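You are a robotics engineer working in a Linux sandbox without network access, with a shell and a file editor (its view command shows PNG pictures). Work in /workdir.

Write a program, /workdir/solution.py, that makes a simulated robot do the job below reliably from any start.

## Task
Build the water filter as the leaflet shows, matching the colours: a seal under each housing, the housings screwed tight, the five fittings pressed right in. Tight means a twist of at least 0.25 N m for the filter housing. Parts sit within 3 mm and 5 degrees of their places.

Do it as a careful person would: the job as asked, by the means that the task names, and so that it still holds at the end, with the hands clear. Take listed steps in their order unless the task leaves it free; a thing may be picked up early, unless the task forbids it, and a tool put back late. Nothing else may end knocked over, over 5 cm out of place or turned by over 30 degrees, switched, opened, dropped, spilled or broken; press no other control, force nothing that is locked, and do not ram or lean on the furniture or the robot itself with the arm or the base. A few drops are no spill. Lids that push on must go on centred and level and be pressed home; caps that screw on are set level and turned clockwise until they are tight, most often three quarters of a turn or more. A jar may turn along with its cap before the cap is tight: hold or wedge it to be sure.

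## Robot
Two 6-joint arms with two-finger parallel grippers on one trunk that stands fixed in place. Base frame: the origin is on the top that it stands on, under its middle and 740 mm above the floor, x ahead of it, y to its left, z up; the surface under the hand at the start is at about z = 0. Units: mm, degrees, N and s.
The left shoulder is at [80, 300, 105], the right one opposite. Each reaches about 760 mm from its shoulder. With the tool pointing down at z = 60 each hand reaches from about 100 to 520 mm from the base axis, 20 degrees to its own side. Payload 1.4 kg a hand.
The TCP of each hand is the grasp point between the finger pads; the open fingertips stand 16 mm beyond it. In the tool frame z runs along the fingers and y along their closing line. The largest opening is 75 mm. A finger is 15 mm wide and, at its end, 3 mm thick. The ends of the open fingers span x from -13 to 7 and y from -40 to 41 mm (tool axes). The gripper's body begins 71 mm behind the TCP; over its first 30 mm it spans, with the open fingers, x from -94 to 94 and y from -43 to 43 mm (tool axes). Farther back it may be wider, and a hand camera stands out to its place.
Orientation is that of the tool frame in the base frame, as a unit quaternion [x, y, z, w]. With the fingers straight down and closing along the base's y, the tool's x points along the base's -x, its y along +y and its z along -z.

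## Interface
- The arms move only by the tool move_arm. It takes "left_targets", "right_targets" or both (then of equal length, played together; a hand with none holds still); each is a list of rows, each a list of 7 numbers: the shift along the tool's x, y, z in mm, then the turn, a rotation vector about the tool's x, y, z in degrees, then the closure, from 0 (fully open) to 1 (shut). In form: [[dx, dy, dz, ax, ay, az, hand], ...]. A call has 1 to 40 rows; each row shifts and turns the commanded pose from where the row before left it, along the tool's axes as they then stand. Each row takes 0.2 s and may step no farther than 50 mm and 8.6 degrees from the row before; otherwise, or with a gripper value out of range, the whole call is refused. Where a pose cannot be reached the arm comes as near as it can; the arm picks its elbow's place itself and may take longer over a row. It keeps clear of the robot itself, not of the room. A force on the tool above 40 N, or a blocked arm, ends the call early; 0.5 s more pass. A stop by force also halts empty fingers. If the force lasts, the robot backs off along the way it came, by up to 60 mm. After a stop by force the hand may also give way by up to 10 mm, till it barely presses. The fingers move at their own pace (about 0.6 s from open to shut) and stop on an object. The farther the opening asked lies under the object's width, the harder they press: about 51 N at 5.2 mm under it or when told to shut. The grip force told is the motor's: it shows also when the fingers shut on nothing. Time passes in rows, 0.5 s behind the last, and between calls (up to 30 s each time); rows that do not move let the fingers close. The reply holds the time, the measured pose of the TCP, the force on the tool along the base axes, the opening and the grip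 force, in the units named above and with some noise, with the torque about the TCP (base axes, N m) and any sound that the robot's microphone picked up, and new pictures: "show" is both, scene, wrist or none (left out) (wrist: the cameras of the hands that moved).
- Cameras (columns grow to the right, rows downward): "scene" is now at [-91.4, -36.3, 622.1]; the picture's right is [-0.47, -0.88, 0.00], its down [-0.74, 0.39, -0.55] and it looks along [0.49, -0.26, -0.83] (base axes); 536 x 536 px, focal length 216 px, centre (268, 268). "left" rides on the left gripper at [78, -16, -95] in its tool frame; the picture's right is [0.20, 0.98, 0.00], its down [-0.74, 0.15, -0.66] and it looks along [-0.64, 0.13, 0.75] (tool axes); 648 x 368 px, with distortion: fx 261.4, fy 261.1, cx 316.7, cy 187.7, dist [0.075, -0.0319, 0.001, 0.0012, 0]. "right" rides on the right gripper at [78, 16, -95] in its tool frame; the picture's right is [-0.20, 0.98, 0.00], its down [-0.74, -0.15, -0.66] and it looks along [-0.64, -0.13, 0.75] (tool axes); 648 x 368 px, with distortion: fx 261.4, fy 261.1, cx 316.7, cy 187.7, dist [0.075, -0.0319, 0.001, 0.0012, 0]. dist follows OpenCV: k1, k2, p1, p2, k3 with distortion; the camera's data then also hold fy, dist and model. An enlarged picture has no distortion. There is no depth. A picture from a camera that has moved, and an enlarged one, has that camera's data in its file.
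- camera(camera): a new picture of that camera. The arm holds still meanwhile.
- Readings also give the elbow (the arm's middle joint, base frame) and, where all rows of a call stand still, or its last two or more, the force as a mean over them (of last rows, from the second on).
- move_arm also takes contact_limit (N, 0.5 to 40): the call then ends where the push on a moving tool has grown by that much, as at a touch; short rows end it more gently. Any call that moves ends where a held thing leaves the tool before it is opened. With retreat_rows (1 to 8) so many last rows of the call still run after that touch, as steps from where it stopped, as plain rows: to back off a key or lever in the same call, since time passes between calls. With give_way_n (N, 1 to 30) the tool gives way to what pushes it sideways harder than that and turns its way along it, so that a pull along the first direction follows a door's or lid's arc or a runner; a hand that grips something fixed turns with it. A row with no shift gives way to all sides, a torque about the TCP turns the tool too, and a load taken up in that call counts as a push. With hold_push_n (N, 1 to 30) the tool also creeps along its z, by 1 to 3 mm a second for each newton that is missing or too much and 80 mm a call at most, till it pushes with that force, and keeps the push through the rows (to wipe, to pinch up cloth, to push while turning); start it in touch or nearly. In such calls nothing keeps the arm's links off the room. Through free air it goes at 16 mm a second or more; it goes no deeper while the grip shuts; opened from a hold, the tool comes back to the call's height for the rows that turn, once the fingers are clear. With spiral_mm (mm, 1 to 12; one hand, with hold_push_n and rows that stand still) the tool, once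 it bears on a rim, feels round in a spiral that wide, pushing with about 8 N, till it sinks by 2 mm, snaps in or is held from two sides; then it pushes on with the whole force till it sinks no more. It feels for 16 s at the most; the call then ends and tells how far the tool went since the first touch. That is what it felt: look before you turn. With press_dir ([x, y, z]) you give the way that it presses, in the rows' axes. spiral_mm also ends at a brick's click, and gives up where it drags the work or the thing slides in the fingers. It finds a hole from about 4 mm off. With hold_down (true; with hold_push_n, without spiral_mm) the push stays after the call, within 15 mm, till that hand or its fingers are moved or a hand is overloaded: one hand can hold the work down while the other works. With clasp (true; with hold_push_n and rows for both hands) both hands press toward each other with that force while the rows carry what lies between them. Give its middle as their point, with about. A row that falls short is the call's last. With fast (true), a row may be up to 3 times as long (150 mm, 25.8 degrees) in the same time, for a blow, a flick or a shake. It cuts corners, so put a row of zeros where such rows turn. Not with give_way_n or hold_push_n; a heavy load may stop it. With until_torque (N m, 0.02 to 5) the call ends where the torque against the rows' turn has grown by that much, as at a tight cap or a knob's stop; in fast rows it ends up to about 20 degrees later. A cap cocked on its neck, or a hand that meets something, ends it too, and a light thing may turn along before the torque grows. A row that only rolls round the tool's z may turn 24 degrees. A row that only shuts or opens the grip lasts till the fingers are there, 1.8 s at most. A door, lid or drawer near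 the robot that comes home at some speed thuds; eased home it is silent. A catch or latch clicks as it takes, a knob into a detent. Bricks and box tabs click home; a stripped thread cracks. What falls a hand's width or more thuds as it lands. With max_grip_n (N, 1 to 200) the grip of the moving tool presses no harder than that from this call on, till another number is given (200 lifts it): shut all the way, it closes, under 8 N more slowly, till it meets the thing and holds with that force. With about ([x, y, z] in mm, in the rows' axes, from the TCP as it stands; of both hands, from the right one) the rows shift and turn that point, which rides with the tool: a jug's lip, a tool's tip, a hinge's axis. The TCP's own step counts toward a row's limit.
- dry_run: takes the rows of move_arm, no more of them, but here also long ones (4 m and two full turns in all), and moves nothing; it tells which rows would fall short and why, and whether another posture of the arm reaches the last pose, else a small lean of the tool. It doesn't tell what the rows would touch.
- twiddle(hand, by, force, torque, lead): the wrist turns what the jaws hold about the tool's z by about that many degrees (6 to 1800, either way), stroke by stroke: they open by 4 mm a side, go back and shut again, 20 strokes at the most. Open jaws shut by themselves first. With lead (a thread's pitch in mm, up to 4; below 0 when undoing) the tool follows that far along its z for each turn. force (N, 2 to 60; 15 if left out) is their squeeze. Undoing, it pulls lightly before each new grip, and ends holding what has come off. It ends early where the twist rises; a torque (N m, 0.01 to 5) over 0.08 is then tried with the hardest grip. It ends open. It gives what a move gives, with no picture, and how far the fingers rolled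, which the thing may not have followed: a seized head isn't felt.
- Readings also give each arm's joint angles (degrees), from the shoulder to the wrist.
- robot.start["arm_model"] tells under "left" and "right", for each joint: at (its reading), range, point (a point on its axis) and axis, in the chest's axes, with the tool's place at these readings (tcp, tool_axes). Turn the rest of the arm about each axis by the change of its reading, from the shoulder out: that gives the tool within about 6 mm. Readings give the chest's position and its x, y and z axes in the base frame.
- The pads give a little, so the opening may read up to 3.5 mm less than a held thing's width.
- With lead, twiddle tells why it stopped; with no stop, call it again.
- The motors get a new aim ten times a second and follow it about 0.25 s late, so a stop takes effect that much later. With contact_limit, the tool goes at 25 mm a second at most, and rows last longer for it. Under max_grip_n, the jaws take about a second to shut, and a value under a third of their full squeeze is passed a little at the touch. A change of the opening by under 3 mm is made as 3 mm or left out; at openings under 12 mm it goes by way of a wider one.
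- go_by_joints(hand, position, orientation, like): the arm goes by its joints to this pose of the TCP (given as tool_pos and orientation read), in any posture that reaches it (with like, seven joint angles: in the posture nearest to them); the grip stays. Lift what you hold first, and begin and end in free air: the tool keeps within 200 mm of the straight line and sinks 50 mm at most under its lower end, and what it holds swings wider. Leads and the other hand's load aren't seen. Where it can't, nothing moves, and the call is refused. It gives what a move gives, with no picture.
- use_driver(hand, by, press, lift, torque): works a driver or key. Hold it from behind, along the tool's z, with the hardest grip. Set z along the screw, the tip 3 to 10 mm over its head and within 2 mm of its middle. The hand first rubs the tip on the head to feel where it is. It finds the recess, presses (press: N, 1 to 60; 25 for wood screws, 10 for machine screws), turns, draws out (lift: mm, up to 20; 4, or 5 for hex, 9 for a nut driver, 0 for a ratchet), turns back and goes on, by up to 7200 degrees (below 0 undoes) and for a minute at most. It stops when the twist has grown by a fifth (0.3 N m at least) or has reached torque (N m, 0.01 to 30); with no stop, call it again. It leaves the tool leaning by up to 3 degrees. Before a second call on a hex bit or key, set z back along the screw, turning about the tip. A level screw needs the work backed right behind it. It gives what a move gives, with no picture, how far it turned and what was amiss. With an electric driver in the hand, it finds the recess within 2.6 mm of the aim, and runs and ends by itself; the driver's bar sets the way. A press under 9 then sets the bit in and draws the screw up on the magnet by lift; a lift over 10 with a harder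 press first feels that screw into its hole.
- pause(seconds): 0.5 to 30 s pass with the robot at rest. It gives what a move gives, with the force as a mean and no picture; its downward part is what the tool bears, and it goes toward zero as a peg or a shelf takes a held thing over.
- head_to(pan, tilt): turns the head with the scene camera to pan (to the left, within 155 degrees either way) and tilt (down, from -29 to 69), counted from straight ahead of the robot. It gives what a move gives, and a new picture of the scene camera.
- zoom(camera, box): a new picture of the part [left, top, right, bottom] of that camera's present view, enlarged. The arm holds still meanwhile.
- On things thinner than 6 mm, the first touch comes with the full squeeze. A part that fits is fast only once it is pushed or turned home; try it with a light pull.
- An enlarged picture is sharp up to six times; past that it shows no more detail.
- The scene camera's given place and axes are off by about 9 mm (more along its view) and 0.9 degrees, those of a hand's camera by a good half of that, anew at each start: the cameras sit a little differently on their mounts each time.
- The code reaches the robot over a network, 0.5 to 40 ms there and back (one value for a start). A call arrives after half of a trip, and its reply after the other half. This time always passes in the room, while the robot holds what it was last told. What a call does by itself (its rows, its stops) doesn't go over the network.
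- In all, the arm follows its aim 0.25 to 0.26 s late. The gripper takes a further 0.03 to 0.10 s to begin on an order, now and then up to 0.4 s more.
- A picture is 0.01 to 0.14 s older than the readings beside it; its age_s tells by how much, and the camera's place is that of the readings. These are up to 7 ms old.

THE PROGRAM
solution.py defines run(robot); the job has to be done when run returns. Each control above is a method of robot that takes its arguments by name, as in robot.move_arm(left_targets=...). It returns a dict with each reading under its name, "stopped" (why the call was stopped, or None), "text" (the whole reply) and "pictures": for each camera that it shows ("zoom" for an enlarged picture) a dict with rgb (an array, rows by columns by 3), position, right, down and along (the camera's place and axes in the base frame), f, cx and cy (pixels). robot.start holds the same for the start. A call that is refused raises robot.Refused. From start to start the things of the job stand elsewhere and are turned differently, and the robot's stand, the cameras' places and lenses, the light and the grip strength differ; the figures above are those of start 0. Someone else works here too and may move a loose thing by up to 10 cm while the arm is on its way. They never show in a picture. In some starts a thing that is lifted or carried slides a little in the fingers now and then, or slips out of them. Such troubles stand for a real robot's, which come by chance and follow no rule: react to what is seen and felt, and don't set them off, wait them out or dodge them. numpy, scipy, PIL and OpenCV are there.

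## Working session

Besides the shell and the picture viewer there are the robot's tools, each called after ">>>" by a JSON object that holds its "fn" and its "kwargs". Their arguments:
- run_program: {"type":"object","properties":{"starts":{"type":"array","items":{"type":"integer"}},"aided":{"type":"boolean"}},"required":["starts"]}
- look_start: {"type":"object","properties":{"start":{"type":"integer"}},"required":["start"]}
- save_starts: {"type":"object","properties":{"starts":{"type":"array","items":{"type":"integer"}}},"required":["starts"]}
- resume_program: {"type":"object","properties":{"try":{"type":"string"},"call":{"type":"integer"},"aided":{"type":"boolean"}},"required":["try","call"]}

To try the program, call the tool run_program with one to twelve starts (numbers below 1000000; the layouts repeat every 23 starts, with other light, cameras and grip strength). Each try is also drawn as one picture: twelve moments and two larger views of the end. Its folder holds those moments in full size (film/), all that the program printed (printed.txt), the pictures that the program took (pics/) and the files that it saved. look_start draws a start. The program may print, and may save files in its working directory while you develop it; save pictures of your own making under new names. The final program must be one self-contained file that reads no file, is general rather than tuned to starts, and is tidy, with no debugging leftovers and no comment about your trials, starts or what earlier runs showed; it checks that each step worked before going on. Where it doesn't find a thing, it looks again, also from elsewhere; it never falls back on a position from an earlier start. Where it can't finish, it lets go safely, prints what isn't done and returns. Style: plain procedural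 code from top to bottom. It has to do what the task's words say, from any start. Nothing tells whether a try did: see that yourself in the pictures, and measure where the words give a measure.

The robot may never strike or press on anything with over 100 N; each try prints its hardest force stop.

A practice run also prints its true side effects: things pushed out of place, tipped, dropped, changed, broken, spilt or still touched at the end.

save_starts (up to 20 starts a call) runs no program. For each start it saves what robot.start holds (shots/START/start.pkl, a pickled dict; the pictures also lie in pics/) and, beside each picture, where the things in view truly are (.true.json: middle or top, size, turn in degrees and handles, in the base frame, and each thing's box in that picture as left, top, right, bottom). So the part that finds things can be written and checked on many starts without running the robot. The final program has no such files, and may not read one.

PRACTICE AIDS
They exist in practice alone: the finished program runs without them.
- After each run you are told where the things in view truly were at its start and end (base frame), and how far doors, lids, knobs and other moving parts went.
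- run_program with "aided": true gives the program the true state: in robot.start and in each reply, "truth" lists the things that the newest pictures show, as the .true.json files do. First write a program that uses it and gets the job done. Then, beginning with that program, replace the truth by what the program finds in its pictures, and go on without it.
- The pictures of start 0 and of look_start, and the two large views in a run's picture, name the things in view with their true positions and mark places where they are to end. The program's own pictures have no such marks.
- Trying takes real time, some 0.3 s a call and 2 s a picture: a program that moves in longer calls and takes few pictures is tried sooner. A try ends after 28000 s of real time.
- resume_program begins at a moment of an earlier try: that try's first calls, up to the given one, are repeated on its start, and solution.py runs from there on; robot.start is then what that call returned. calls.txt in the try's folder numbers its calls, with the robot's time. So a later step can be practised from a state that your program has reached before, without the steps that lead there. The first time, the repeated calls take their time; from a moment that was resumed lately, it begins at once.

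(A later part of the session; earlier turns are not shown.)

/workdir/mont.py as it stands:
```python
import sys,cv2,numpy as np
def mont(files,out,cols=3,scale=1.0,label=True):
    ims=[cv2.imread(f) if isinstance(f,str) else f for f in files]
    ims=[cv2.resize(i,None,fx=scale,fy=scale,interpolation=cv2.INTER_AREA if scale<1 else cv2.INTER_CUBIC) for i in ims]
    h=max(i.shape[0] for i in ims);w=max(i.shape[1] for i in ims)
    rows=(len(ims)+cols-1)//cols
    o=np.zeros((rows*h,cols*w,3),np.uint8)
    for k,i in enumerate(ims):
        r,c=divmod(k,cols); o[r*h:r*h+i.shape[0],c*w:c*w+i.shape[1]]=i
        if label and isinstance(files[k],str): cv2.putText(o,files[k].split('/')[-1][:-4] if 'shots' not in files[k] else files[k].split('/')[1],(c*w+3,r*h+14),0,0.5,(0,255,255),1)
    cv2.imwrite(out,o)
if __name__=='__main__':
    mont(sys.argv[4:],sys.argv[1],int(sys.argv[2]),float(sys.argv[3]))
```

View /tmp/a.png

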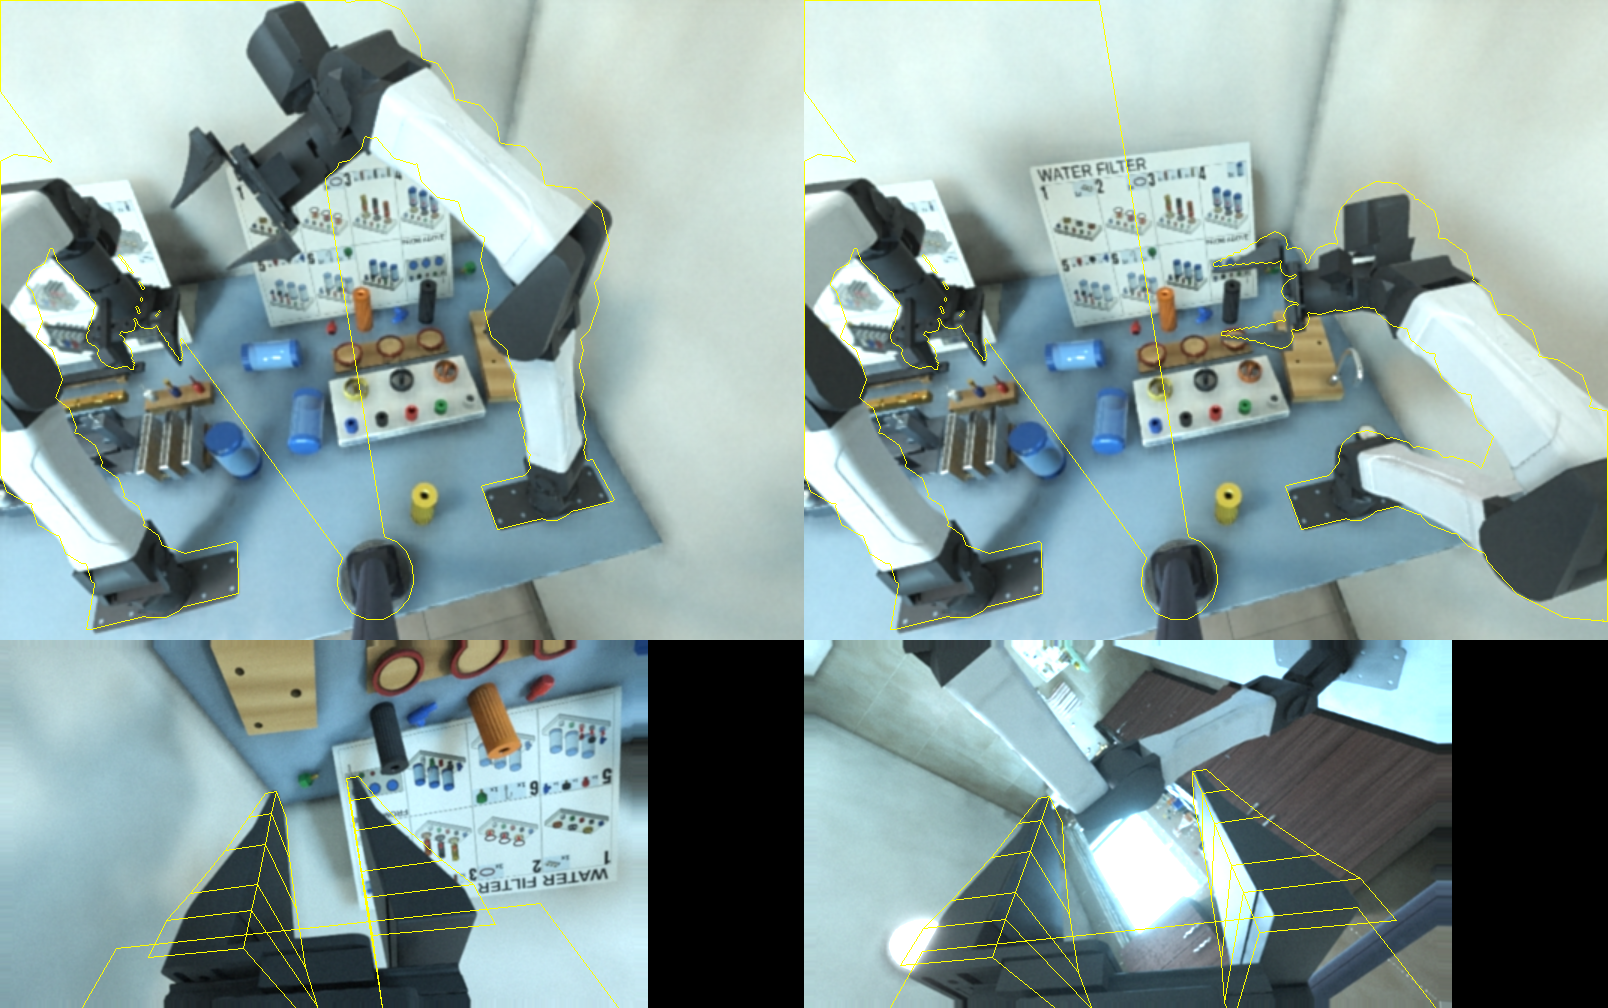

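```bash
cd /workdir; ls; wc -l src/*.py dev/*.py; cat src/a_geometry.py src/b_shapes.py
```

```text
dev
mont.py
pics
runs
shots
solution.py
src
start0
tab.py
  132 src/a_geometry.py
  147 src/b_shapes.py
  203 src/c_vision.py
   85 src/d_body.py
   42 dev/L.py
   26 dev/M.py
   40 dev/armfit.py
   21 dev/ba.py
   31 dev/base0.py
   19 dev/fitbase.py
   44 dev/fitparts.py
   20 dev/fitparts2.py
   22 dev/k0.py
   51 dev/kin0.py
   34 dev/parts0.py
   25 dev/stiff.py
   14 dev/truth.py
   84 dev/vis0.py
 1040 total
"""Builds the water filter: seals, cartridges, housings and fittings, in the leaflet's order.

Units are mm, rad and N. A pose is a 4x4 matrix; most helpers also take stacks of them.
"""
import cv2
import numpy as np
from scipy.spatial.transform import Rotation

DEG = np.pi / 180
UP = np.array([0., 0., 1.])
RNG = np.random.default_rng(0)


# ---------------------------------------------------------------- poses

def unit(v):
    return v / np.maximum(np.linalg.norm(v, axis=-1, keepdims=True), 1e-12)


def size(v):
    return np.linalg.norm(v, axis=-1)


def wrap(angle):
    return (angle + np.pi) % (2 * np.pi) - np.pi


def shift(x, y, z):
    x, y, z = np.broadcast_arrays(x, y, z)
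    T = np.zeros(x.shape + (4, 4)) + np.eye(4)
    T[..., 0, 3], T[..., 1, 3], T[..., 2, 3] = x, y, z
    return T


def turn(axis, angle):
    angle = np.asarray(angle, float)
    i, j = (axis + 1) % 3, (axis + 2) % 3
    T = np.zeros(angle.shape + (4, 4)) + np.eye(4)
    T[..., i, i] = T[..., j, j] = np.cos(angle)
    T[..., j, i] = np.sin(angle)
    T[..., i, j] = -T[..., j, i]
    return T


def inv(T):
    S = np.zeros_like(T) + np.eye(4)
    S[..., :3, :3] = np.swapaxes(T[..., :3, :3], -1, -2)
    S[..., :3, 3:] = -S[..., :3, :3] @ T[..., :3, 3:]
    return S


def apply(T, points):
    return np.asarray(points, float) @ T[:3, :3].T + T[:3, 3]


def twist(v):
    """The pose made of a shift v[:3] and a rotation vector v[3:]."""
    v = np.array(v, float)
    T = shift(v[..., 0], v[..., 1], v[..., 2])
    T[..., :3, :3] = Rotation.from_rotvec(v[..., 3:].reshape(-1, 3)).as_matrix().reshape(v.shape[:-1] + (3, 3))
    return T


def untwist(T):
    w = Rotation.from_matrix(T[..., :3, :3].reshape(-1, 3, 3)).as_rotvec().reshape(T.shape[:-2] + (3,))
    return np.concatenate([T[..., :3, 3], w], -1)


def angle_between(a, b):
    return np.arccos(np.clip((a * b).sum(-1), -1, 1))


# ---------------------------------------------------------------- the arms

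SIDE = {'right': 1, 'left': -1}
AXES = [2, 1, 1, 1, 2, 0]
LINKS = [shift(0, 0, 0), shift(20, 0, 105), shift(0, 0, 264), shift(245, 0, 60), shift(74, 0, 0), shift(0, 0, 0)]
TOOL = shift(166.3, 0, -44) @ turn(1, 90 * DEG)
LOW = np.radians([-140, -88, -88, -88, -88, -118])
HIGH = np.radians([140, 118, 85, 88, 88, 118])
MASSES = [(1, 1.5, (0, 0, 130)), (2, 1., (120, 0, 50)), (3, .45, (50, 0, 30)), (4, .4, (20, 0, 0)), (5, .7, (80, 0, -20))]
PARK = np.radians([0, -30, -20, 50, 0, 0])


def frames(hand, q):
    """The frames of the six joints and of the tool."""
    T, out = shift(60, -300 * SIDE[hand], 0), []
    for i in range(6):
        T = T @ LINKS[i] @ turn(AXES[i], q[..., i])
        out.append(T)
    return out + [T @ TOOL]


def forward(hand, q):
    return frames(hand, q)[6]


def inverse(hand, T):
    """Joint angles for tool poses, and the room left to the nearest limit (below 0: out of reach)."""
    x, y, z = T[..., :3, 0], T[..., :3, 1], T[..., :3, 2]
    wrist = T[..., :3, 3] - 166.3 * z - 44 * x - [60, -300 * SIDE[hand], 105]
    q1 = np.arctan2(wrist[..., 1], wrist[..., 0])
    c, s = np.cos(q1), np.sin(q1)
    q5 = np.arcsin(np.clip(z[..., 1] * c - z[..., 0] * s, -1, 1))
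    pitch = np.arctan2(-z[..., 2], z[..., 0] * c + z[..., 1] * s)
    radius = size(wrist[..., :2])
    out, high = radius - 20 - 74 * np.cos(pitch), wrist[..., 2] + 74 * np.sin(pitch)
    span, fore = np.hypot(out, high), np.hypot(245, 60)
    at_shoulder = (264 ** 2 + span ** 2 - fore ** 2) / (2 * 264 * span)
    at_elbow = (264 ** 2 + fore ** 2 - span ** 2) / (2 * 264 * fore)
    q2 = np.arctan2(out, high) - np.arccos(np.clip(at_shoulder, -1, 1))
    q3 = np.pi / 2 - np.arccos(np.clip(at_elbow, -1, 1)) + np.arctan2(60, 245)
    top = np.stack([np.sin(pitch) * c, np.sin(pitch) * s, np.cos(pitch)], -1)
    q6 = np.arctan2((y * top).sum(-1), -(x * top).sum(-1))
    q = np.stack([q1, q2, q3, wrap(pitch - q2 - q3), q5, q6], -1)
    room = np.minimum(np.minimum(q - LOW, HIGH - q).min(-1), (radius - 50) / 300)
    return q, np.where(abs(at_shoulder) > 1, -1, np.minimum(room, 78 * DEG - abs(q5)))


def jacobian(hand, q, point):
    """How a point on the tool (m) and the tool's turn (rad) follow each joint; a row for each joint."""
    F = frames(hand, q)
    axes = np.stack([F[i][..., :3, AXES[i]] for i in range(6)], -2)
    arms = np.stack([point - F[i][..., :3, 3] for i in range(6)], -2)
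    return np.concatenate([np.cross(axes, arms) / 1000, axes], -1)


def gravity_load(hand, q):
    F, load = frames(hand, q), np.zeros(6)
    for link, mass, centre in MASSES:
        load[:link + 1] -= 9.81 * mass * jacobian(hand, q, apply(F[link], centre))[:link + 1, 2]
    return load


# ---------------------------------------------------------------- the things of the job

# Colours as log(R/G), log(B/G) and a range of log brightness, all counted from the table's.
TINTS = {'table': (0, 0, -.62, .6), 'white': (.17, -.15, -.3, 2), 'black': (.1, -.05, -4, -.7),
         'red': (.85, -.17, -2, 2), 'orange': (.68, -.74, -2, 2), 'yellow': (.24, -.86, -2, 2),
         'wood': (.39, -.49, -2, 2), 'green': (-.42, -.55, -2, 2), 'blue': (-.27, .36, -2, 2),
         'clear': (-.16, .17, -.5, 2)}
COLOURS = list(TINTS) + ['brass', 'chrome']
LOOKS_LIKE = {'brass': dict(wood=1, yellow=1, orange=1), 'clear': dict(blue=1), 'blue': dict(clear=.4),
              'yellow': dict(wood=.5), 'orange': dict(wood=.5), 'chrome': dict.fromkeys(TINTS, 1)}
MATCH = np.array([[LOOKS_LIKE.get(colour, {}).get(tint, tint == colour) for tint in TINTS] for colour in COLOURS], 'f')


def quads(rings, colour):
    faces = np.stack([rings[:-1, :-1], rings[:-1, 1:], rings[1:, 1:], rings[1:, :-1]], 2).reshape(-1, 4, 3)
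    return faces, np.full(len(faces), COLOURS.index(colour))


def lathe(profile, colour, T=np.eye(4), sides=24):
    r, z = np.array(profile, float).T[..., None]
    a = np.linspace(0, 2 * np.pi, sides + 1)
    return quads(apply(T, np.stack([r * np.cos(a), r * np.sin(a), z + 0 * a], -1)), colour)


def block(low, high, colour):
    square = [(1, 0), (1, 1), (0, 1), (0, 0), (1, 0)]
    rings = np.array([[(.5, .5, 0)] * 5, [(*s, 0) for s in square], [(*s, 1) for s in square], [(.5, .5, 1)] * 5])
    return quads(low + rings * np.subtract(high, low), colour)


def tube(path, radius, colour):
    """A pipe along a path in the y-z plane."""
    steps = unit(np.diff(path, axis=0))
    side = np.cross(unit(np.r_[steps[:1], steps[1:] + steps[:-1], steps[-1:]]), [1, 0, 0])
    a = np.linspace(0, 2 * np.pi, 17)[:, None]
    rings = path[:, None] + radius * (np.cos(a) * [1, 0, 0] + np.sin(a) * side[:, None])
    return quads(np.r_[0 * rings[:1] + path[0], rings, 0 * rings[:1] + path[-1]], colour)


def mesh(*pieces):
    """Faces with their normals and colours, and the edges between them."""
    faces, colour = (np.concatenate(x) for x in zip(*pieces))
    normal = unit(np.cross(faces[:, 2] - faces[:, 0], faces[:, 3] - faces[:, 1]))
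    corners, waiting, shared = np.round(faces * 50 + .123).astype(int), {}, []
    for face in range(len(faces)):
        for k in range(4):
            a, b = corners[face, k].tobytes(), corners[face, (k + 1) % 4].tobytes()
            if a != b and (b, a) in waiting:
                shared.append((face, k, waiting.pop((b, a))))
            else:
                waiting[a, b] = face
    one, k, other = np.array(shared).T
    return dict(faces=faces, normal=normal, colour=colour, one=one, other=other,
                start=faces[one, k], end=faces[one, (k + 1) % 4],
                crease=((normal[one] * normal[other]).sum(1) < .65) | (colour[one] != colour[other]))


def can(radius, z0, z1, T=np.eye(4)):
    """A cylinder as an obstacle: its pose and half sizes."""
    return T @ shift(0, 0, (z0 + z1) / 2), np.array([radius, (z1 - z0) / 2])


def box(low, high):
    return shift(*np.add(low, high) / 2), np.subtract(high, low) / 2


def stem(radius):
    return [(0, 0), (radius - .8, 0), (radius, .8), (radius, 15)]


def shape(pieces, solids, key, grain, rests, grips=(), is_round=True):
    """A kind of thing. Its z axis points up when it is mounted, from its lowest point.

    key is the colour it is sought by and grain the step of that search; rests are the ways it can
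    lie, as (tilt, spin) in degrees; grips are the places to hold it, as (height, width).
    """
    m = mesh(*pieces)
    points = m['faces'].reshape(-1, 3)
    poses = [turn(1, tilt * DEG) @ turn(2, spin * DEG) for tilt, spin in rests]
    m.update(pieces=pieces, solids=solids, key=COLOURS.index(key), grain=grain, grips=grips, round=is_round,
             centre=np.array([0, 0, points[:, 2].max() / 2]), height=points[:, 2].max(),
             reach=size(np.ptp(points, axis=0)) / 2,
             rests=[shift(0, 0, -apply(T, points)[:, 2].min()) @ T for T in poses])
    return m


def cartridge(colour):
    profile = [(5.6, 0), (18.1, 0), (18.1, 8), (17.6, 8.1), (17.6, 86.9), (18.1, 87), (18.1, 95), (5.6, 95), (5.6, 0)]
    return shape([lathe(profile, colour, sides=32)], [can(18, 0, 95)], colour, 4,
                 [(0, 0), (90, 0)], [(80, 36), (65, 36), (50, 36)])


NECKS = {colour: shift(87 * (k - 1), 30.5, 0) for k, colour in enumerate(['yellow', 'black', 'orange'])}
SOCKETS = {name: (shift(54 * (k - 2), -45.45, 0), colour, bore) for k, (name, colour, bore) in enumerate(
    [('elbow', 'blue', 5.05), ('gauge', 'black', 4.65), ('bung', 'red', 6.), ('knob', 'green', 3.75), ('spout', 'chrome', 6.9)])}
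DECK, NECK_TOP, SPIGOT_TOP, SOCKET_TOP = 30., 44.8, 53., 47.8
NOZZLE = shift(0, 0, 31) @ turn(0, 90 * DEG)
BEND = np.linspace(0, np.pi, 13)
SWAN = np.r_[[(0, 0, 35)], np.c_[0 * BEND, 30 * np.cos(BEND) - 30, 100.5 + 30 * np.sin(BEND)], [(0, -60, 90)]]

SHAPES = {
    'base': shape(
        [lathe([(19.5, DECK), (22.7, DECK), (22.7, NECK_TOP), (19.5, NECK_TOP), (19.5, DECK)], colour, T, 32)
         for colour, T in NECKS.items()]
        + [lathe([(4.95, DECK), (4.95, 50), (3, SPIGOT_TOP), (0, SPIGOT_TOP)], colour, T, 16) for colour, T in NECKS.items()]
        + [lathe([(11.45, DECK), (11.45, SOCKET_TOP), (bore, SOCKET_TOP), (bore, DECK)], colour, T)
           for T, colour, bore in SOCKETS.values()],
        [box((-135, -68, 0), (135, 68, DECK))] + [can(22.7, 0, NECK_TOP, T) for T in NECKS.values()]
        + [can(5, 0, SPIGOT_TOP, T) for T in NECKS.values()] + [can(11.5, 0, SOCKET_TOP, T) for T, _, _ in SOCKETS.values()],
        'red', 3, [], is_round=False),
    'rack': shape([block((-100, -42, 0), (100, 42, 24), 'wood')], [box((-100, -42, 0), (100, 42, 24))],
                  'wood', 6, [(0, 0)], is_round=False),
    'board': shape([block((-122, -35, 0), (122, 35, 5), 'wood')],
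                   [box((-122, -35, 0), (122, 35, 5))] + [can(26, 0, 16, shift(x, 0, 0)) for x in (-87, 0, 87)],
                   'wood', 6, [(0, 0)], is_round=False),
    'seal': shape([lathe([(24.3, 0), (29, 0), (29, 5), (24.3, 5), (24.3, 0)], 'red', sides=32)], [can(29, 0, 5)],
                  'red', 2.2, [(0, 0)], [(2.5, 58)]),
    'yellow': cartridge('yellow'), 'black': cartridge('black'), 'orange': cartridge('orange'),
    'housing': shape(
        [lathe([(24.1, 14), (24.1, 0), (28.4, 0), (28.4, 14), (27.8, 14.1)], 'blue', sides=32),
         lathe([(27.8, 14.1), (27.8, 92)], 'clear', sides=32),
         lathe([(27.8, 92), (27.8, 103), (24.7, 106), (0, 106)], 'blue', sides=32),
         lathe([(0, 92), (24.1, 92), (24.1, 14)], 'clear', sides=32)],
        [can(28.3, 0, 106)], 'clear', 5, [(0, 0), (90, 0), (180, 0)], [(90, 56), (72, 56), (55, 56)]),
    'elbow': shape(
        [lathe(stem(4.75) + [(8.9, 15), (8.9, 36.6), (5.9, 41), (0, 41)], 'blue'),
         lathe([(6.3, 0), (6.3, 23.2), (5.4, 24.2), (0, 24.2)], 'blue', NOZZLE)],
        [can(4.75, 0, 15), can(9, 15, 41), can(6.3, 0, 24.2, NOZZLE)], 'blue', 2.2,
        [(90, 0), (90, 180)], [(30, 18)], False),
    'gauge': shape(
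        [lathe(stem(4.25) + [(6, 15), (6, 21)], 'brass'), lathe([(6, 21), (17, 21), (17, 37), (15.3, 37)], 'black', sides=32),
         lathe([(15.3, 37), (0, 37)], 'white', sides=32)],
        [can(5, 0, 21), can(17, 21, 37)], 'black', 2.2, [(0, 0), (90, 0), (58, 0), (180, 0)], [(29, 34)]),
    'bung': shape([lathe(stem(5.45) + [(10, 15), (10, 29.5), (7.5, 32), (0, 32)], 'red')],
                  [can(5.5, 0, 15), can(10.3, 15, 32)], 'red', 2.2, [(90, 0), (72, 0), (0, 0), (180, 0)], [(23, 20.5)]),
    'knob': shape(
        [lathe(stem(3.3), 'brass'), lathe([(3.3, 15), (8.9, 15), (8.9, 21), (0, 21)], 'green'),
         lathe([(0, 21), (15, 21), (15, 34.3), (12.1, 38), (0, 38)], 'green', sides=6)],
        [can(3.3, 0, 15), can(9, 15, 21), can(15, 21, 38)], 'green', 2.2,
        [(90, 0), (90, 30), (60, 0), (60, 30), (180, 0)], [(28, 30)]),
    'spout': shape([lathe(stem(6.5) + [(10, 15), (10, 32), (7, 35), (0, 35)], 'chrome'), tube(SWAN, 5.5, 'chrome')],
                   [can(6.5, 0, 15), can(10, 15, 35), can(5.5, 35, 110), box((-5.5, -65, 100), (5.5, 0, 136))], 'chrome', 3,
                   [(90, 0), (90, 180)], [(95, 11), (70, 11), (48, 11)], False),
}
SHAPES['base']['rests'] = [np.eye(4)]
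```

```bash
cd /workdir; cat src/c_vision.py src/d_body.py; cat dev/M.py
```

```text
# ---------------------------------------------------------------- pictures

def picture(raw):
    """An undistorted picture with a colour label for each pixel; 'read' is the camera's pose as told."""
    rgb, f, centre = raw['rgb'], raw['f'], np.array([raw['cx'], raw['cy']]) - .5
    if 'dist' in raw:
        lens, ideal = (np.array([[f, 0, centre[0]], [0, fy, centre[1]], [0, 0, 1]]) for fy in (raw['fy'], f))
        maps = cv2.initUndistortRectifyMap(lens, np.array(raw['dist'], float), None, ideal, rgb.shape[1::-1], cv2.CV_32FC1)
        rgb = cv2.remap(rgb, *maps, cv2.INTER_CUBIC, borderMode=cv2.BORDER_REPLICATE)
    pose = shift(*raw['position'])
    pose[:3, :3] = Rotation.from_matrix(np.c_[raw['right'], raw['down'], raw['along']]).as_matrix()
    image = cv2.GaussianBlur(rgb.astype('f'), (0, 0), .7)
    log = np.log(cv2.GaussianBlur(image, (0, 0), .7) + 4)
    tint = np.dstack([log[..., 0] - log[..., 1], log[..., 2] - log[..., 1], log.max(2)])
    some, table = tint[::4, ::4].reshape(-1, 3), np.array([-.28, .11, 4.7], 'f')
    for _ in range(3):
        like = (size(some[:, :2] - table[:2]) < .1) & (some[:, 2] > 4.1)
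        if like.mean() > .06:
            table = (np.median(some[like], 0) * 3 + [-.28, .11, 4.7]).astype('f') / 4
    u, v, light = cv2.split(tint - table)
    label, best = np.zeros(u.shape, np.uint8), np.full(u.shape, np.inf, 'f')
    for k, (u0, v0, dark, bright) in enumerate(TINTS.values()):
        miss = (u - u0) ** 2 + (v - v0) ** 2 + (light - np.clip(light, dark, bright)) ** 2
        label[miss < best] = k
        best = np.minimum(best, miss)
    return dict(image=image, label=label, f=f, centre=centre, read=pose, pose=pose)


def pixel(p, points):
    return points[..., :2] / np.maximum(points[..., 2:], 1) * p['f'] + p['centre']


def labels(p, uv):
    u, v = np.moveaxis(np.round(uv).astype(int), -1, 0)
    return p['label'][np.clip(v, 0, len(p['label']) - 1), np.clip(u, 0, p['label'].shape[1] - 1)]


def in_view(p, uv, border=4):
    return ((uv > border) & (uv < np.array(p['label'].shape[::-1]) - 1 - border)).all(-1)


def on_plane(p, uv, z):
    """Where the rays through the pixels uv come down to the height z."""
    ray = np.concatenate([(uv - p['centre']) / p['f'], np.ones(uv.shape[:-1] + (1,))], -1) @ p['pose'][:3, :3].T
    return p['pose'][:3, 3] + ray * (z - p['pose'][2, 3]) / np.minimum(ray[..., 2:], -1e-3)


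def hidden(points, faces):
    """Which points lie behind one of the faces, all in the camera's frame."""
    normal = np.cross(faces[:, 2] - faces[:, 0], faces[:, 3] - faces[:, 1])
    level = (normal * faces[:, 0]).sum(1)
    faces, normal, level = faces[level < 0], normal[level < 0], level[level < 0]
    nearer = points - .4 * unit(points)
    behind = nearer @ normal.T < level
    for side in np.cross(faces, np.roll(faces, -1, 1)).transpose(1, 0, 2):
        behind &= nearer @ side.T <= 0
    return behind.any(1)


def outline(m, T, p, screens=(), count=220):
    """Points on the visible edges of mesh m at pose T in the camera's frame, with their outward normals."""
    facing = ((inv(T)[:3, 3] - m['faces'][:, 0]) * m['normal']).sum(1) > 0
    one, other = facing[m['one']], facing[m['other']]
    a, b = apply(T, m['start']), apply(T, m['end'])
    edge = np.nonzero(((one != other) | (one & m['crease'])) & (a[:, 2] > 15) & (b[:, 2] > 15)
                      & in_view(p, pixel(p, (a + b) / 2), -300))[0]
    along = pixel(p, b[edge]) - pixel(p, a[edge])
    ends = np.r_[0, np.cumsum(size(along))]
    step = np.clip(ends[-1] / count, 2.5, 9 if count > 100 else 99)
    marks = np.arange(step / 2, ends[-1], step)
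    k = np.searchsorted(ends, marks) - 1
    edge, part = edge[k], (marks - ends[k]) / (ends[k + 1] - ends[k])
    points = a[edge] + part[:, None] * (b[edge] - a[edge])
    normal = unit(along[k])[:, ::-1] * [-1, 1] * np.where(one[edge], 1, -1)[:, None]
    seen = in_view(p, pixel(p, points))
    seen[seen] = ~hidden(points[seen], np.concatenate([apply(T, m['faces']), *screens]))
    edge = edge[seen]
    return dict(points=apply(inv(T), points[seen]), normal=normal[seen], rim=(one != other)[edge], share=seen.sum() / max(len(seen), 1),
                colour=m['colour'][np.where(one, m['one'], m['other'])[edge]], step=step)


def find_edges(p, uv, c, reach):
    """For each point of an outline: the offset to the likeliest edge across it, and how sure that is."""
    h = max(.5, reach / 14)
    s = np.arange(-reach - 2 * h, reach + 2.1 * h, h)
    line = (uv[:, None] + c['normal'][:, None] * s[:, None]).astype('f')
    aside = (c['normal'][:, None, ::-1] * [1, -1]).astype('f')
    values = sum(cv2.remap(p['image'], line + k * aside, None, cv2.INTER_LINEAR, borderMode=cv2.BORDER_REPLICATE) for k in (-1, 0, 1))
    slope = size(values[:, 2:] - values[:, :-2]) / (6 * h)
    depth = c['normal'][:, None] * max(2, reach / 5)
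    inside, outside = (MATCH[c['colour'][:, None], labels(p, line[:, 2:-2] + k * depth)] for k in (-1, 1))
    fit = (.12 + .88 * inside) * (1 - .4 * outside * c['rim'][:, None])
    peak = (slope[:, 1:-1] >= slope[:, :-2]) & (slope[:, 1:-1] > slope[:, 2:])
    best = (np.sqrt(slope[:, 1:-1]) * peak * fit * np.exp(-(s[2:-2] / reach) ** 2)).argmax(1)
    row = np.arange(len(best))
    before, at, after = (slope[row, best + k] for k in range(3))
    offset = s[best + 2] + h * np.clip(.5 * (before - after) / np.minimum(before - 2 * at + after, -1e-6), -1, 1)
    return offset, np.clip((at - 1.2) / 4, 0, 1) * peak[row, best] * (.2 + .8 * inside[row, best])


def belief(T, centre, spread, spins=False):
    """Information on a thing's own twist, from spreads (mm, degrees) along the axes that T is given in."""
    R = T[:3, :3]
    A = np.block([[R, R @ np.cross(np.eye(3), centre).T], [np.zeros((3, 3)), R]])
    A[:, 5] *= not spins
    A /= (np.array(spread) * [1, 1, 1, DEG, DEG, DEG])[:, None]
    return A.T @ A


def track(m, T, p, reaches, screens=(), prior=np.zeros((6, 6)), believed=None):
    """Fits mesh m to the picture's edges, from pose T in the camera's frame; reaches are search widths in mm.

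    Returns the pose, the share of the outline that was found, and the information on the pose.
    """
    believed, score, info = T if believed is None else believed, 0., np.zeros((6, 6))
    for reach in reaches:
        c = outline(m, T, p, screens)
        if len(c['points']) < 12:
            return T, 0., np.zeros((6, 6))
        points, normal = c['points'], c['normal']
        at = apply(T, points)
        scale = p['f'] / np.median(at[:, 2])
        offset, sure = find_edges(p, pixel(p, at), c, max(reach * scale, 2))
        target = (pixel(p, at) * normal).sum(1) + offset
        slack = max(.7, .3 * scale, reach * scale / 4)
        for _ in range(4):
            at = apply(T, points)
            miss = target - (pixel(p, at) * normal).sum(1)
            pull = np.c_[normal, -(normal * at[:, :2]).sum(1) / at[:, 2]] * p['f'] / at[:, 2:] @ T[:3, :3]
            J = np.c_[pull, np.cross(points, pull)]
            weight = sure / (1 + (miss / slack) ** 2) ** 2
            JW = J.T * weight * min(1, c['step'] / 4) / (1 + (.3 * scale) ** 2)
            info = JW @ J
            damping = np.diag([.02] * 3 + [100] * 3)
            T = T @ twist(np.linalg.solve(info + prior + damping, JW @ miss - prior @ untwist(inv(believed) @ T)))
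        score = np.average(sure * np.exp(-(miss / slack / 1.5) ** 2), weights=1 + c['rim'])
    return T, score, info


def settle(kind, T, p, reaches, screens=(), spread=(50, 50, 1.5, 2, 2, 90)):
    """Fits a thing that rests near the pose T; poses are in the base frame."""
    m, view = SHAPES[kind], inv(p['pose'])
    T, score, _ = track(m, view @ T, p, reaches, screens, belief(T, m['centre'], spread, m['round']))
    return p['pose'] @ T, score


def patches(m, p, near, within):
    """Groups of pixels where a thing's middle may be, going by its colour."""
    mask = MATCH[m['key']][p['label']].astype(np.uint8)
    mask = cv2.morphologyEx(mask, cv2.MORPH_OPEN, np.ones((3, 3), np.uint8))
    count, groups, stats, middles = cv2.connectedComponentsWithStats(mask)
    for k in np.argsort(-stats[1:, 4]) + 1:
        spot = on_plane(p, middles[k], m['centre'][2])
        scale = p['f'] / apply(inv(p['pose']), spot)[2]
        if stats[k, 4] < (min(m['reach'], 40) * scale / 2.2) ** 2:
            continue
        v, u = np.nonzero(groups[stats[k, 1]:, stats[k, 0]:][:stats[k, 3], :stats[k, 2]] == k)
        area = np.zeros(stats[k, 3:1:-1], np.uint8)
        cv2.fillConvexPoly(area, cv2.convexHull(np.c_[u, v].astype(np.int32)), 1)
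        step = max(1, int(m['grain'] * scale * .8))
        uv = np.argwhere(area[::step, ::step])[:, ::-1] * step + stats[k, :2]
        spots = on_plane(p, uv, m['centre'][2])
        uv = uv[(size(spots[:, :2] - near) < within) & (spots[:, 0] < 690)]
        for piece in np.array_split(uv, 1 + len(uv) // 1500):
            if len(piece):
                yield piece


def detect(kind, p, near=(300, -200), within=560, screens=(), floors=(0,), tries=8):
    """Likely poses of a thing in a picture, with their scores, the best first."""
    m, view, guesses = SHAPES[kind], inv(p['pose']), []
    anchor = m['faces'][m['colour'] == m['key']].mean((0, 1)) if kind != 'housing' else m['centre']
    for uv in patches(m, p, near, within):
        for floor in floors:
            for rest in m['rests']:
                steps = 1 if m['round'] and abs(rest[2, 2]) > .99 else int(np.clip(m['reach'] * 3.5 / m['grain'], 18, 90))
                spots = on_plane(p, uv, floor + apply(rest, anchor)[2])
                middle = spots.mean(0)
                for yaw in np.arange(steps) * 2 * np.pi / steps:
                    T = turn(2, yaw) @ rest
                    T = shift(*middle - apply(T, anchor)) @ T
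                    c = outline(m, view @ T, p, screens, 90)
                    if c['rim'].sum() < 10:
                        continue
                    at = apply(view @ T, c['points']) + ((spots - middle) @ view[:3, :3].T)[:, None]
                    edge, depth = pixel(p, at), c['normal'] * m['grain'] * .7 * p['f'] / at[0, 0, 2]
                    inside, outside = (MATCH[c['colour'], labels(p, edge + k * depth)] for k in (-1, 1))
                    fit = (inside * (1 - .7 * outside * c['rim']) * in_view(p, edge)).mean(1)
                    guesses.append((fit.max(), shift(*spots[fit.argmax()] - middle) @ T))
    found, tried = [], []
    for fit, T in sorted(guesses, key=lambda g: -g[0]):
        middle = apply(T, m['centre'])
        close = [S for S in tried if size(apply(S, m['centre']) - middle) < m['reach'] * .6]
        if len(close) >= 5 or any(size(untwist(inv(S) @ T)[3:]) < 25 * DEG for S in close):
            continue
        if fit < .2 or len(tried) >= tries:
            break
        tried.append(T)
        found.append(settle(kind, T, p, m['grain'] * np.array([2.2, 1.5, 1, .6, .3]), screens,
                            (50, 50, 3, 3, 3, 90))[::-1])
    return sorted(found, key=lambda g: -g[0])


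# ---------------------------------------------------------------- the robot's body and what it must keep off

# The finger along the tool's z: where its sloping edge lies and how thick it is.
FINGER_Z = np.array([-62, -50, -40, -20, 0, 16.])
FINGER_BACK = np.array([-94, -92, -62, -38, -20, -7.5])
FINGER_THICK = np.array([27, 27, 22, 14, 8, 3.])


def finger_balls():
    balls = []
    for z in (14.5, 10, 4, -3, -11, -20, -31, -43, -53):
        r, back = np.interp(z, FINGER_Z, FINGER_THICK) / 2, np.interp(z, FINGER_Z, FINGER_BACK)
        count = int(np.ceil((7 - back - 2 * r) / max(1.7 * r, 6))) + 1
        balls += [(x, r, z, r) for x in np.linspace(back + r, 7 - r, count)]
    return np.array(balls)


FINGER = finger_balls()
PALM = np.array([(x, y, -73, 13) for x in (-83, -57, -30, -4) for y in (-32, 0, 32)]
                + [(-44, 0, z, 32) for z in (-105, -135, -166)]
                + [(-75, 0, -92, 19), (10, 5, -103, 8), (35, 9, -101, 8), (58, 13, -99, 8), (83, 17, -99, 18)])
ARM = [(1, (0, 0, z), 38) for z in (0, 55, 105, 155, 205)] + [(1, (0, 0, 264), 52), (2, (35, 0, 45), 52)] \
    + [(2, (x, 0, 60), 35) for x in (95, 145, 195)] + [(2, (245, 0, 60), 44), (3, (35, 0, 45), 36), (3, (74, 0, 60), 42)]
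FIXTURES = [can(22, 0, 640), can(56, 0, 14), can(42, 0, 60)] + [
    solid for y in (-300, 300) for solid in (box((24, y - 100, 0), (96, y + 100, 8)), can(44, 0, 70, shift(60, y, 0)))]


def hand_balls(hand, opening):
    """Balls (x, y, z, radius) that fill the hand, in the tool's frame; the fingers come first."""
    finger = FINGER + [0, opening / 2, 0, 0]
    return np.r_[finger, finger * [1, -1, 1, 1], PALM * [1, SIDE[hand], 1, 1]]


def body_balls(hand, q, balls):
    """Centres and radii of the given balls on the tool and of the arm's balls, for a stack of postures."""
    F = frames(hand, q)
    arm = np.stack([F[link][..., :3, :] @ (*centre, 1) for link, centre, _ in ARM], -2)
    tool = balls[:, :3] @ np.swapaxes(F[6][..., :3, :3], -1, -2) + F[6][..., None, :3, 3]
    return np.concatenate([tool, arm], -2), np.r_[balls[:, 3], [r for _, _, r in ARM]]


def hand_faces(opening):
    """The hand as its own camera sees it, a little oversize, in the tool's frame."""
    faces = [block((-94, -60, -84), (11, 60, -59), 'black')[0]]
    for side in (1, -1):
        rings = np.array([[(9, -.8, z), (9, t + 2.5, z), (x - 2, t + 2.5, z), (x - 2, -.8, z), (9, -.8, z)]
                          for z, x, t in zip(FINGER_Z + [0, 0, 0, 0, 0, 3], FINGER_BACK, FINGER_THICK)])
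        rings = np.r_[rings, 0 * rings[:1] + rings[-1].mean(0)] + [0, opening / 2, 0]
        faces.append(quads(rings * [1, side, 1], 'black')[0][:, ::side])
    return np.concatenate(faces)


def distance(solid, points):
    T, half = solid
    local = (points - T[:3, 3]) @ T[:3, :3]
    if len(half) == 2:
        local = np.stack([size(local[..., :2]), local[..., 2]], -1)
    over = abs(local) - half
    return size(np.maximum(over, 0)) + np.minimum(over.max(-1), 0)


def solids_of(kind, T):
    return [(T @ S, half) for S, half in SHAPES[kind]['solids']]


def cover(p, centres, radii, mask):
    """Marks in mask where balls lie in the picture."""
    ring = np.array([(np.cos(a), np.sin(a)) for a in np.arange(12) * np.pi / 6])
    for centre, r in zip(apply(inv(p['pose']), centres), radii):
        if centre[2] > r + 20:
            across = unit(np.cross(centre, (0, 1, 0)))
            rim = centre + 1.04 * r * ring @ np.array([across, np.cross(unit(centre), across)])
            cv2.fillConvexPoly(mask, np.clip(pixel(p, rim), -9000, 9000).astype(np.int32), 1)


def cover_solids(p, solids, margin, mask):
    a = np.arange(16) * np.pi / 8
    for T, half in solids:
        h = half + margin
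        foot = h[0] * np.c_[np.cos(a), np.sin(a)] if len(h) == 2 else h[:2] * [(1, 1), (1, -1), (-1, 1), (-1, -1)]
        corners = apply(inv(p['pose']) @ T, [(x, y, z) for x, y in foot for z in (-h[-1], h[-1])])
        if corners[:, 2].max() > 20:
            cv2.fillConvexPoly(mask, cv2.convexHull(np.clip(pixel(p, corners), -9000, 9000).astype(np.int32)), 1)
import sys,glob,pickle,time,json;sys.path.insert(0,'/workdir')
for _f in sorted(glob.glob('/workdir/src/*.py')): exec(compile(open(_f).read(),_f,'exec'))
from mont import mont
np.set_printoptions(precision=2,suppress=True,linewidth=200)
def runlog(d): return pickle.load(open(d+'/log.pkl','rb'))
def runpic(d,L,i,cam):
    p=dict(L[i][2]['pictures'][cam]);f=f'{d}/pics/{i:03d}_{cam}.png';p['rgb']=cv2.imread(f)[...,::-1].copy();return p
def old_survey(d):
    L=runlog(d);sc=runpic(d,L,2,'scene');n=[i for i,l in enumerate(L) if l[0]=='camera'][0]
    big=cv2.resize(sc['rgb'],None,fx=4,fy=4,interpolation=cv2.INTER_CUBIC)
    for i in range(3,n):
        u,v=L[i][1]['box'][:2];t=runpic(d,L,i,'zoom')['rgb'];o=big[4*v:4*v+536,4*u:4*u+536];o[:]=np.clip(t*(o.mean((0,1))/t.mean((0,1))),0,255)
    b=np.array([L[i][1]['box'] for i in range(3,n)])*4;u,v=b[:,:2].min(0);U,V=b[:,2:].max(0)
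    return dict(sc,rgb=big[v:V,u:U].copy(),f=sc['f']*4,cx=sc['cx']*4-u,cy=sc['cy']*4-v),L[n][2]['truth']
SURV=sorted(glob.glob('/workdir/runs/00[89]_start*'))
KIND={'filter base':'base','seal ring':'seal','sediment cartridge':'yellow','carbon cartridge':'black','resin cartridge':'orange','filter housing':'housing','inlet elbow':'elbow','pressure gauge':'gauge','drain bung':'bung','tap knob':'knob','swan spout':'spout'}
def show(p,g=1.4): return np.clip(p['image'][...,::-1]*g,0,255).astype(np.uint8)
def paint(im,p,m,Tc,col=(0,255,255),z=1,screens=()):
    c=outline(m,Tc,p,screens,600)
    for u in (pixel(p,apply(Tc,c['points']))+.5)*z-.5: cv2.circle(im,tuple(np.round(u).astype(int).tolist()),1 if z>1 else 0,col,-1)
def crop(p,m,Tc,n=260,screens=(),pad=1.4):
    uv=pixel(p,apply(Tc,m['faces'].reshape(-1,3)));w=min(np.ptp(uv,axis=0).max()*pad,700);c=(uv.min(0)+uv.max(0))/2;z=n/w
    A=np.array([[z,0,n/2-z*c[0]],[0,z,n/2-z*c[1]]]);im=cv2.warpAffine(show(p),A,(n,n),flags=cv2.INTER_CUBIC)
    for u in pixel(p,apply(Tc,outline(m,Tc,p,screens,150)['points'])): cv2.circle(im,tuple(np.round(A@np.r_[u,1]).astype(int).tolist()),1,(0,255,255),-1)
    return im
PAL=np.array([(150,120,90),(255,255,255),(0,0,0),(0,0,220),(0,130,255),(0,230,230),(90,150,190),(0,170,0),(255,50,0),(255,200,120)],np.uint8)
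```

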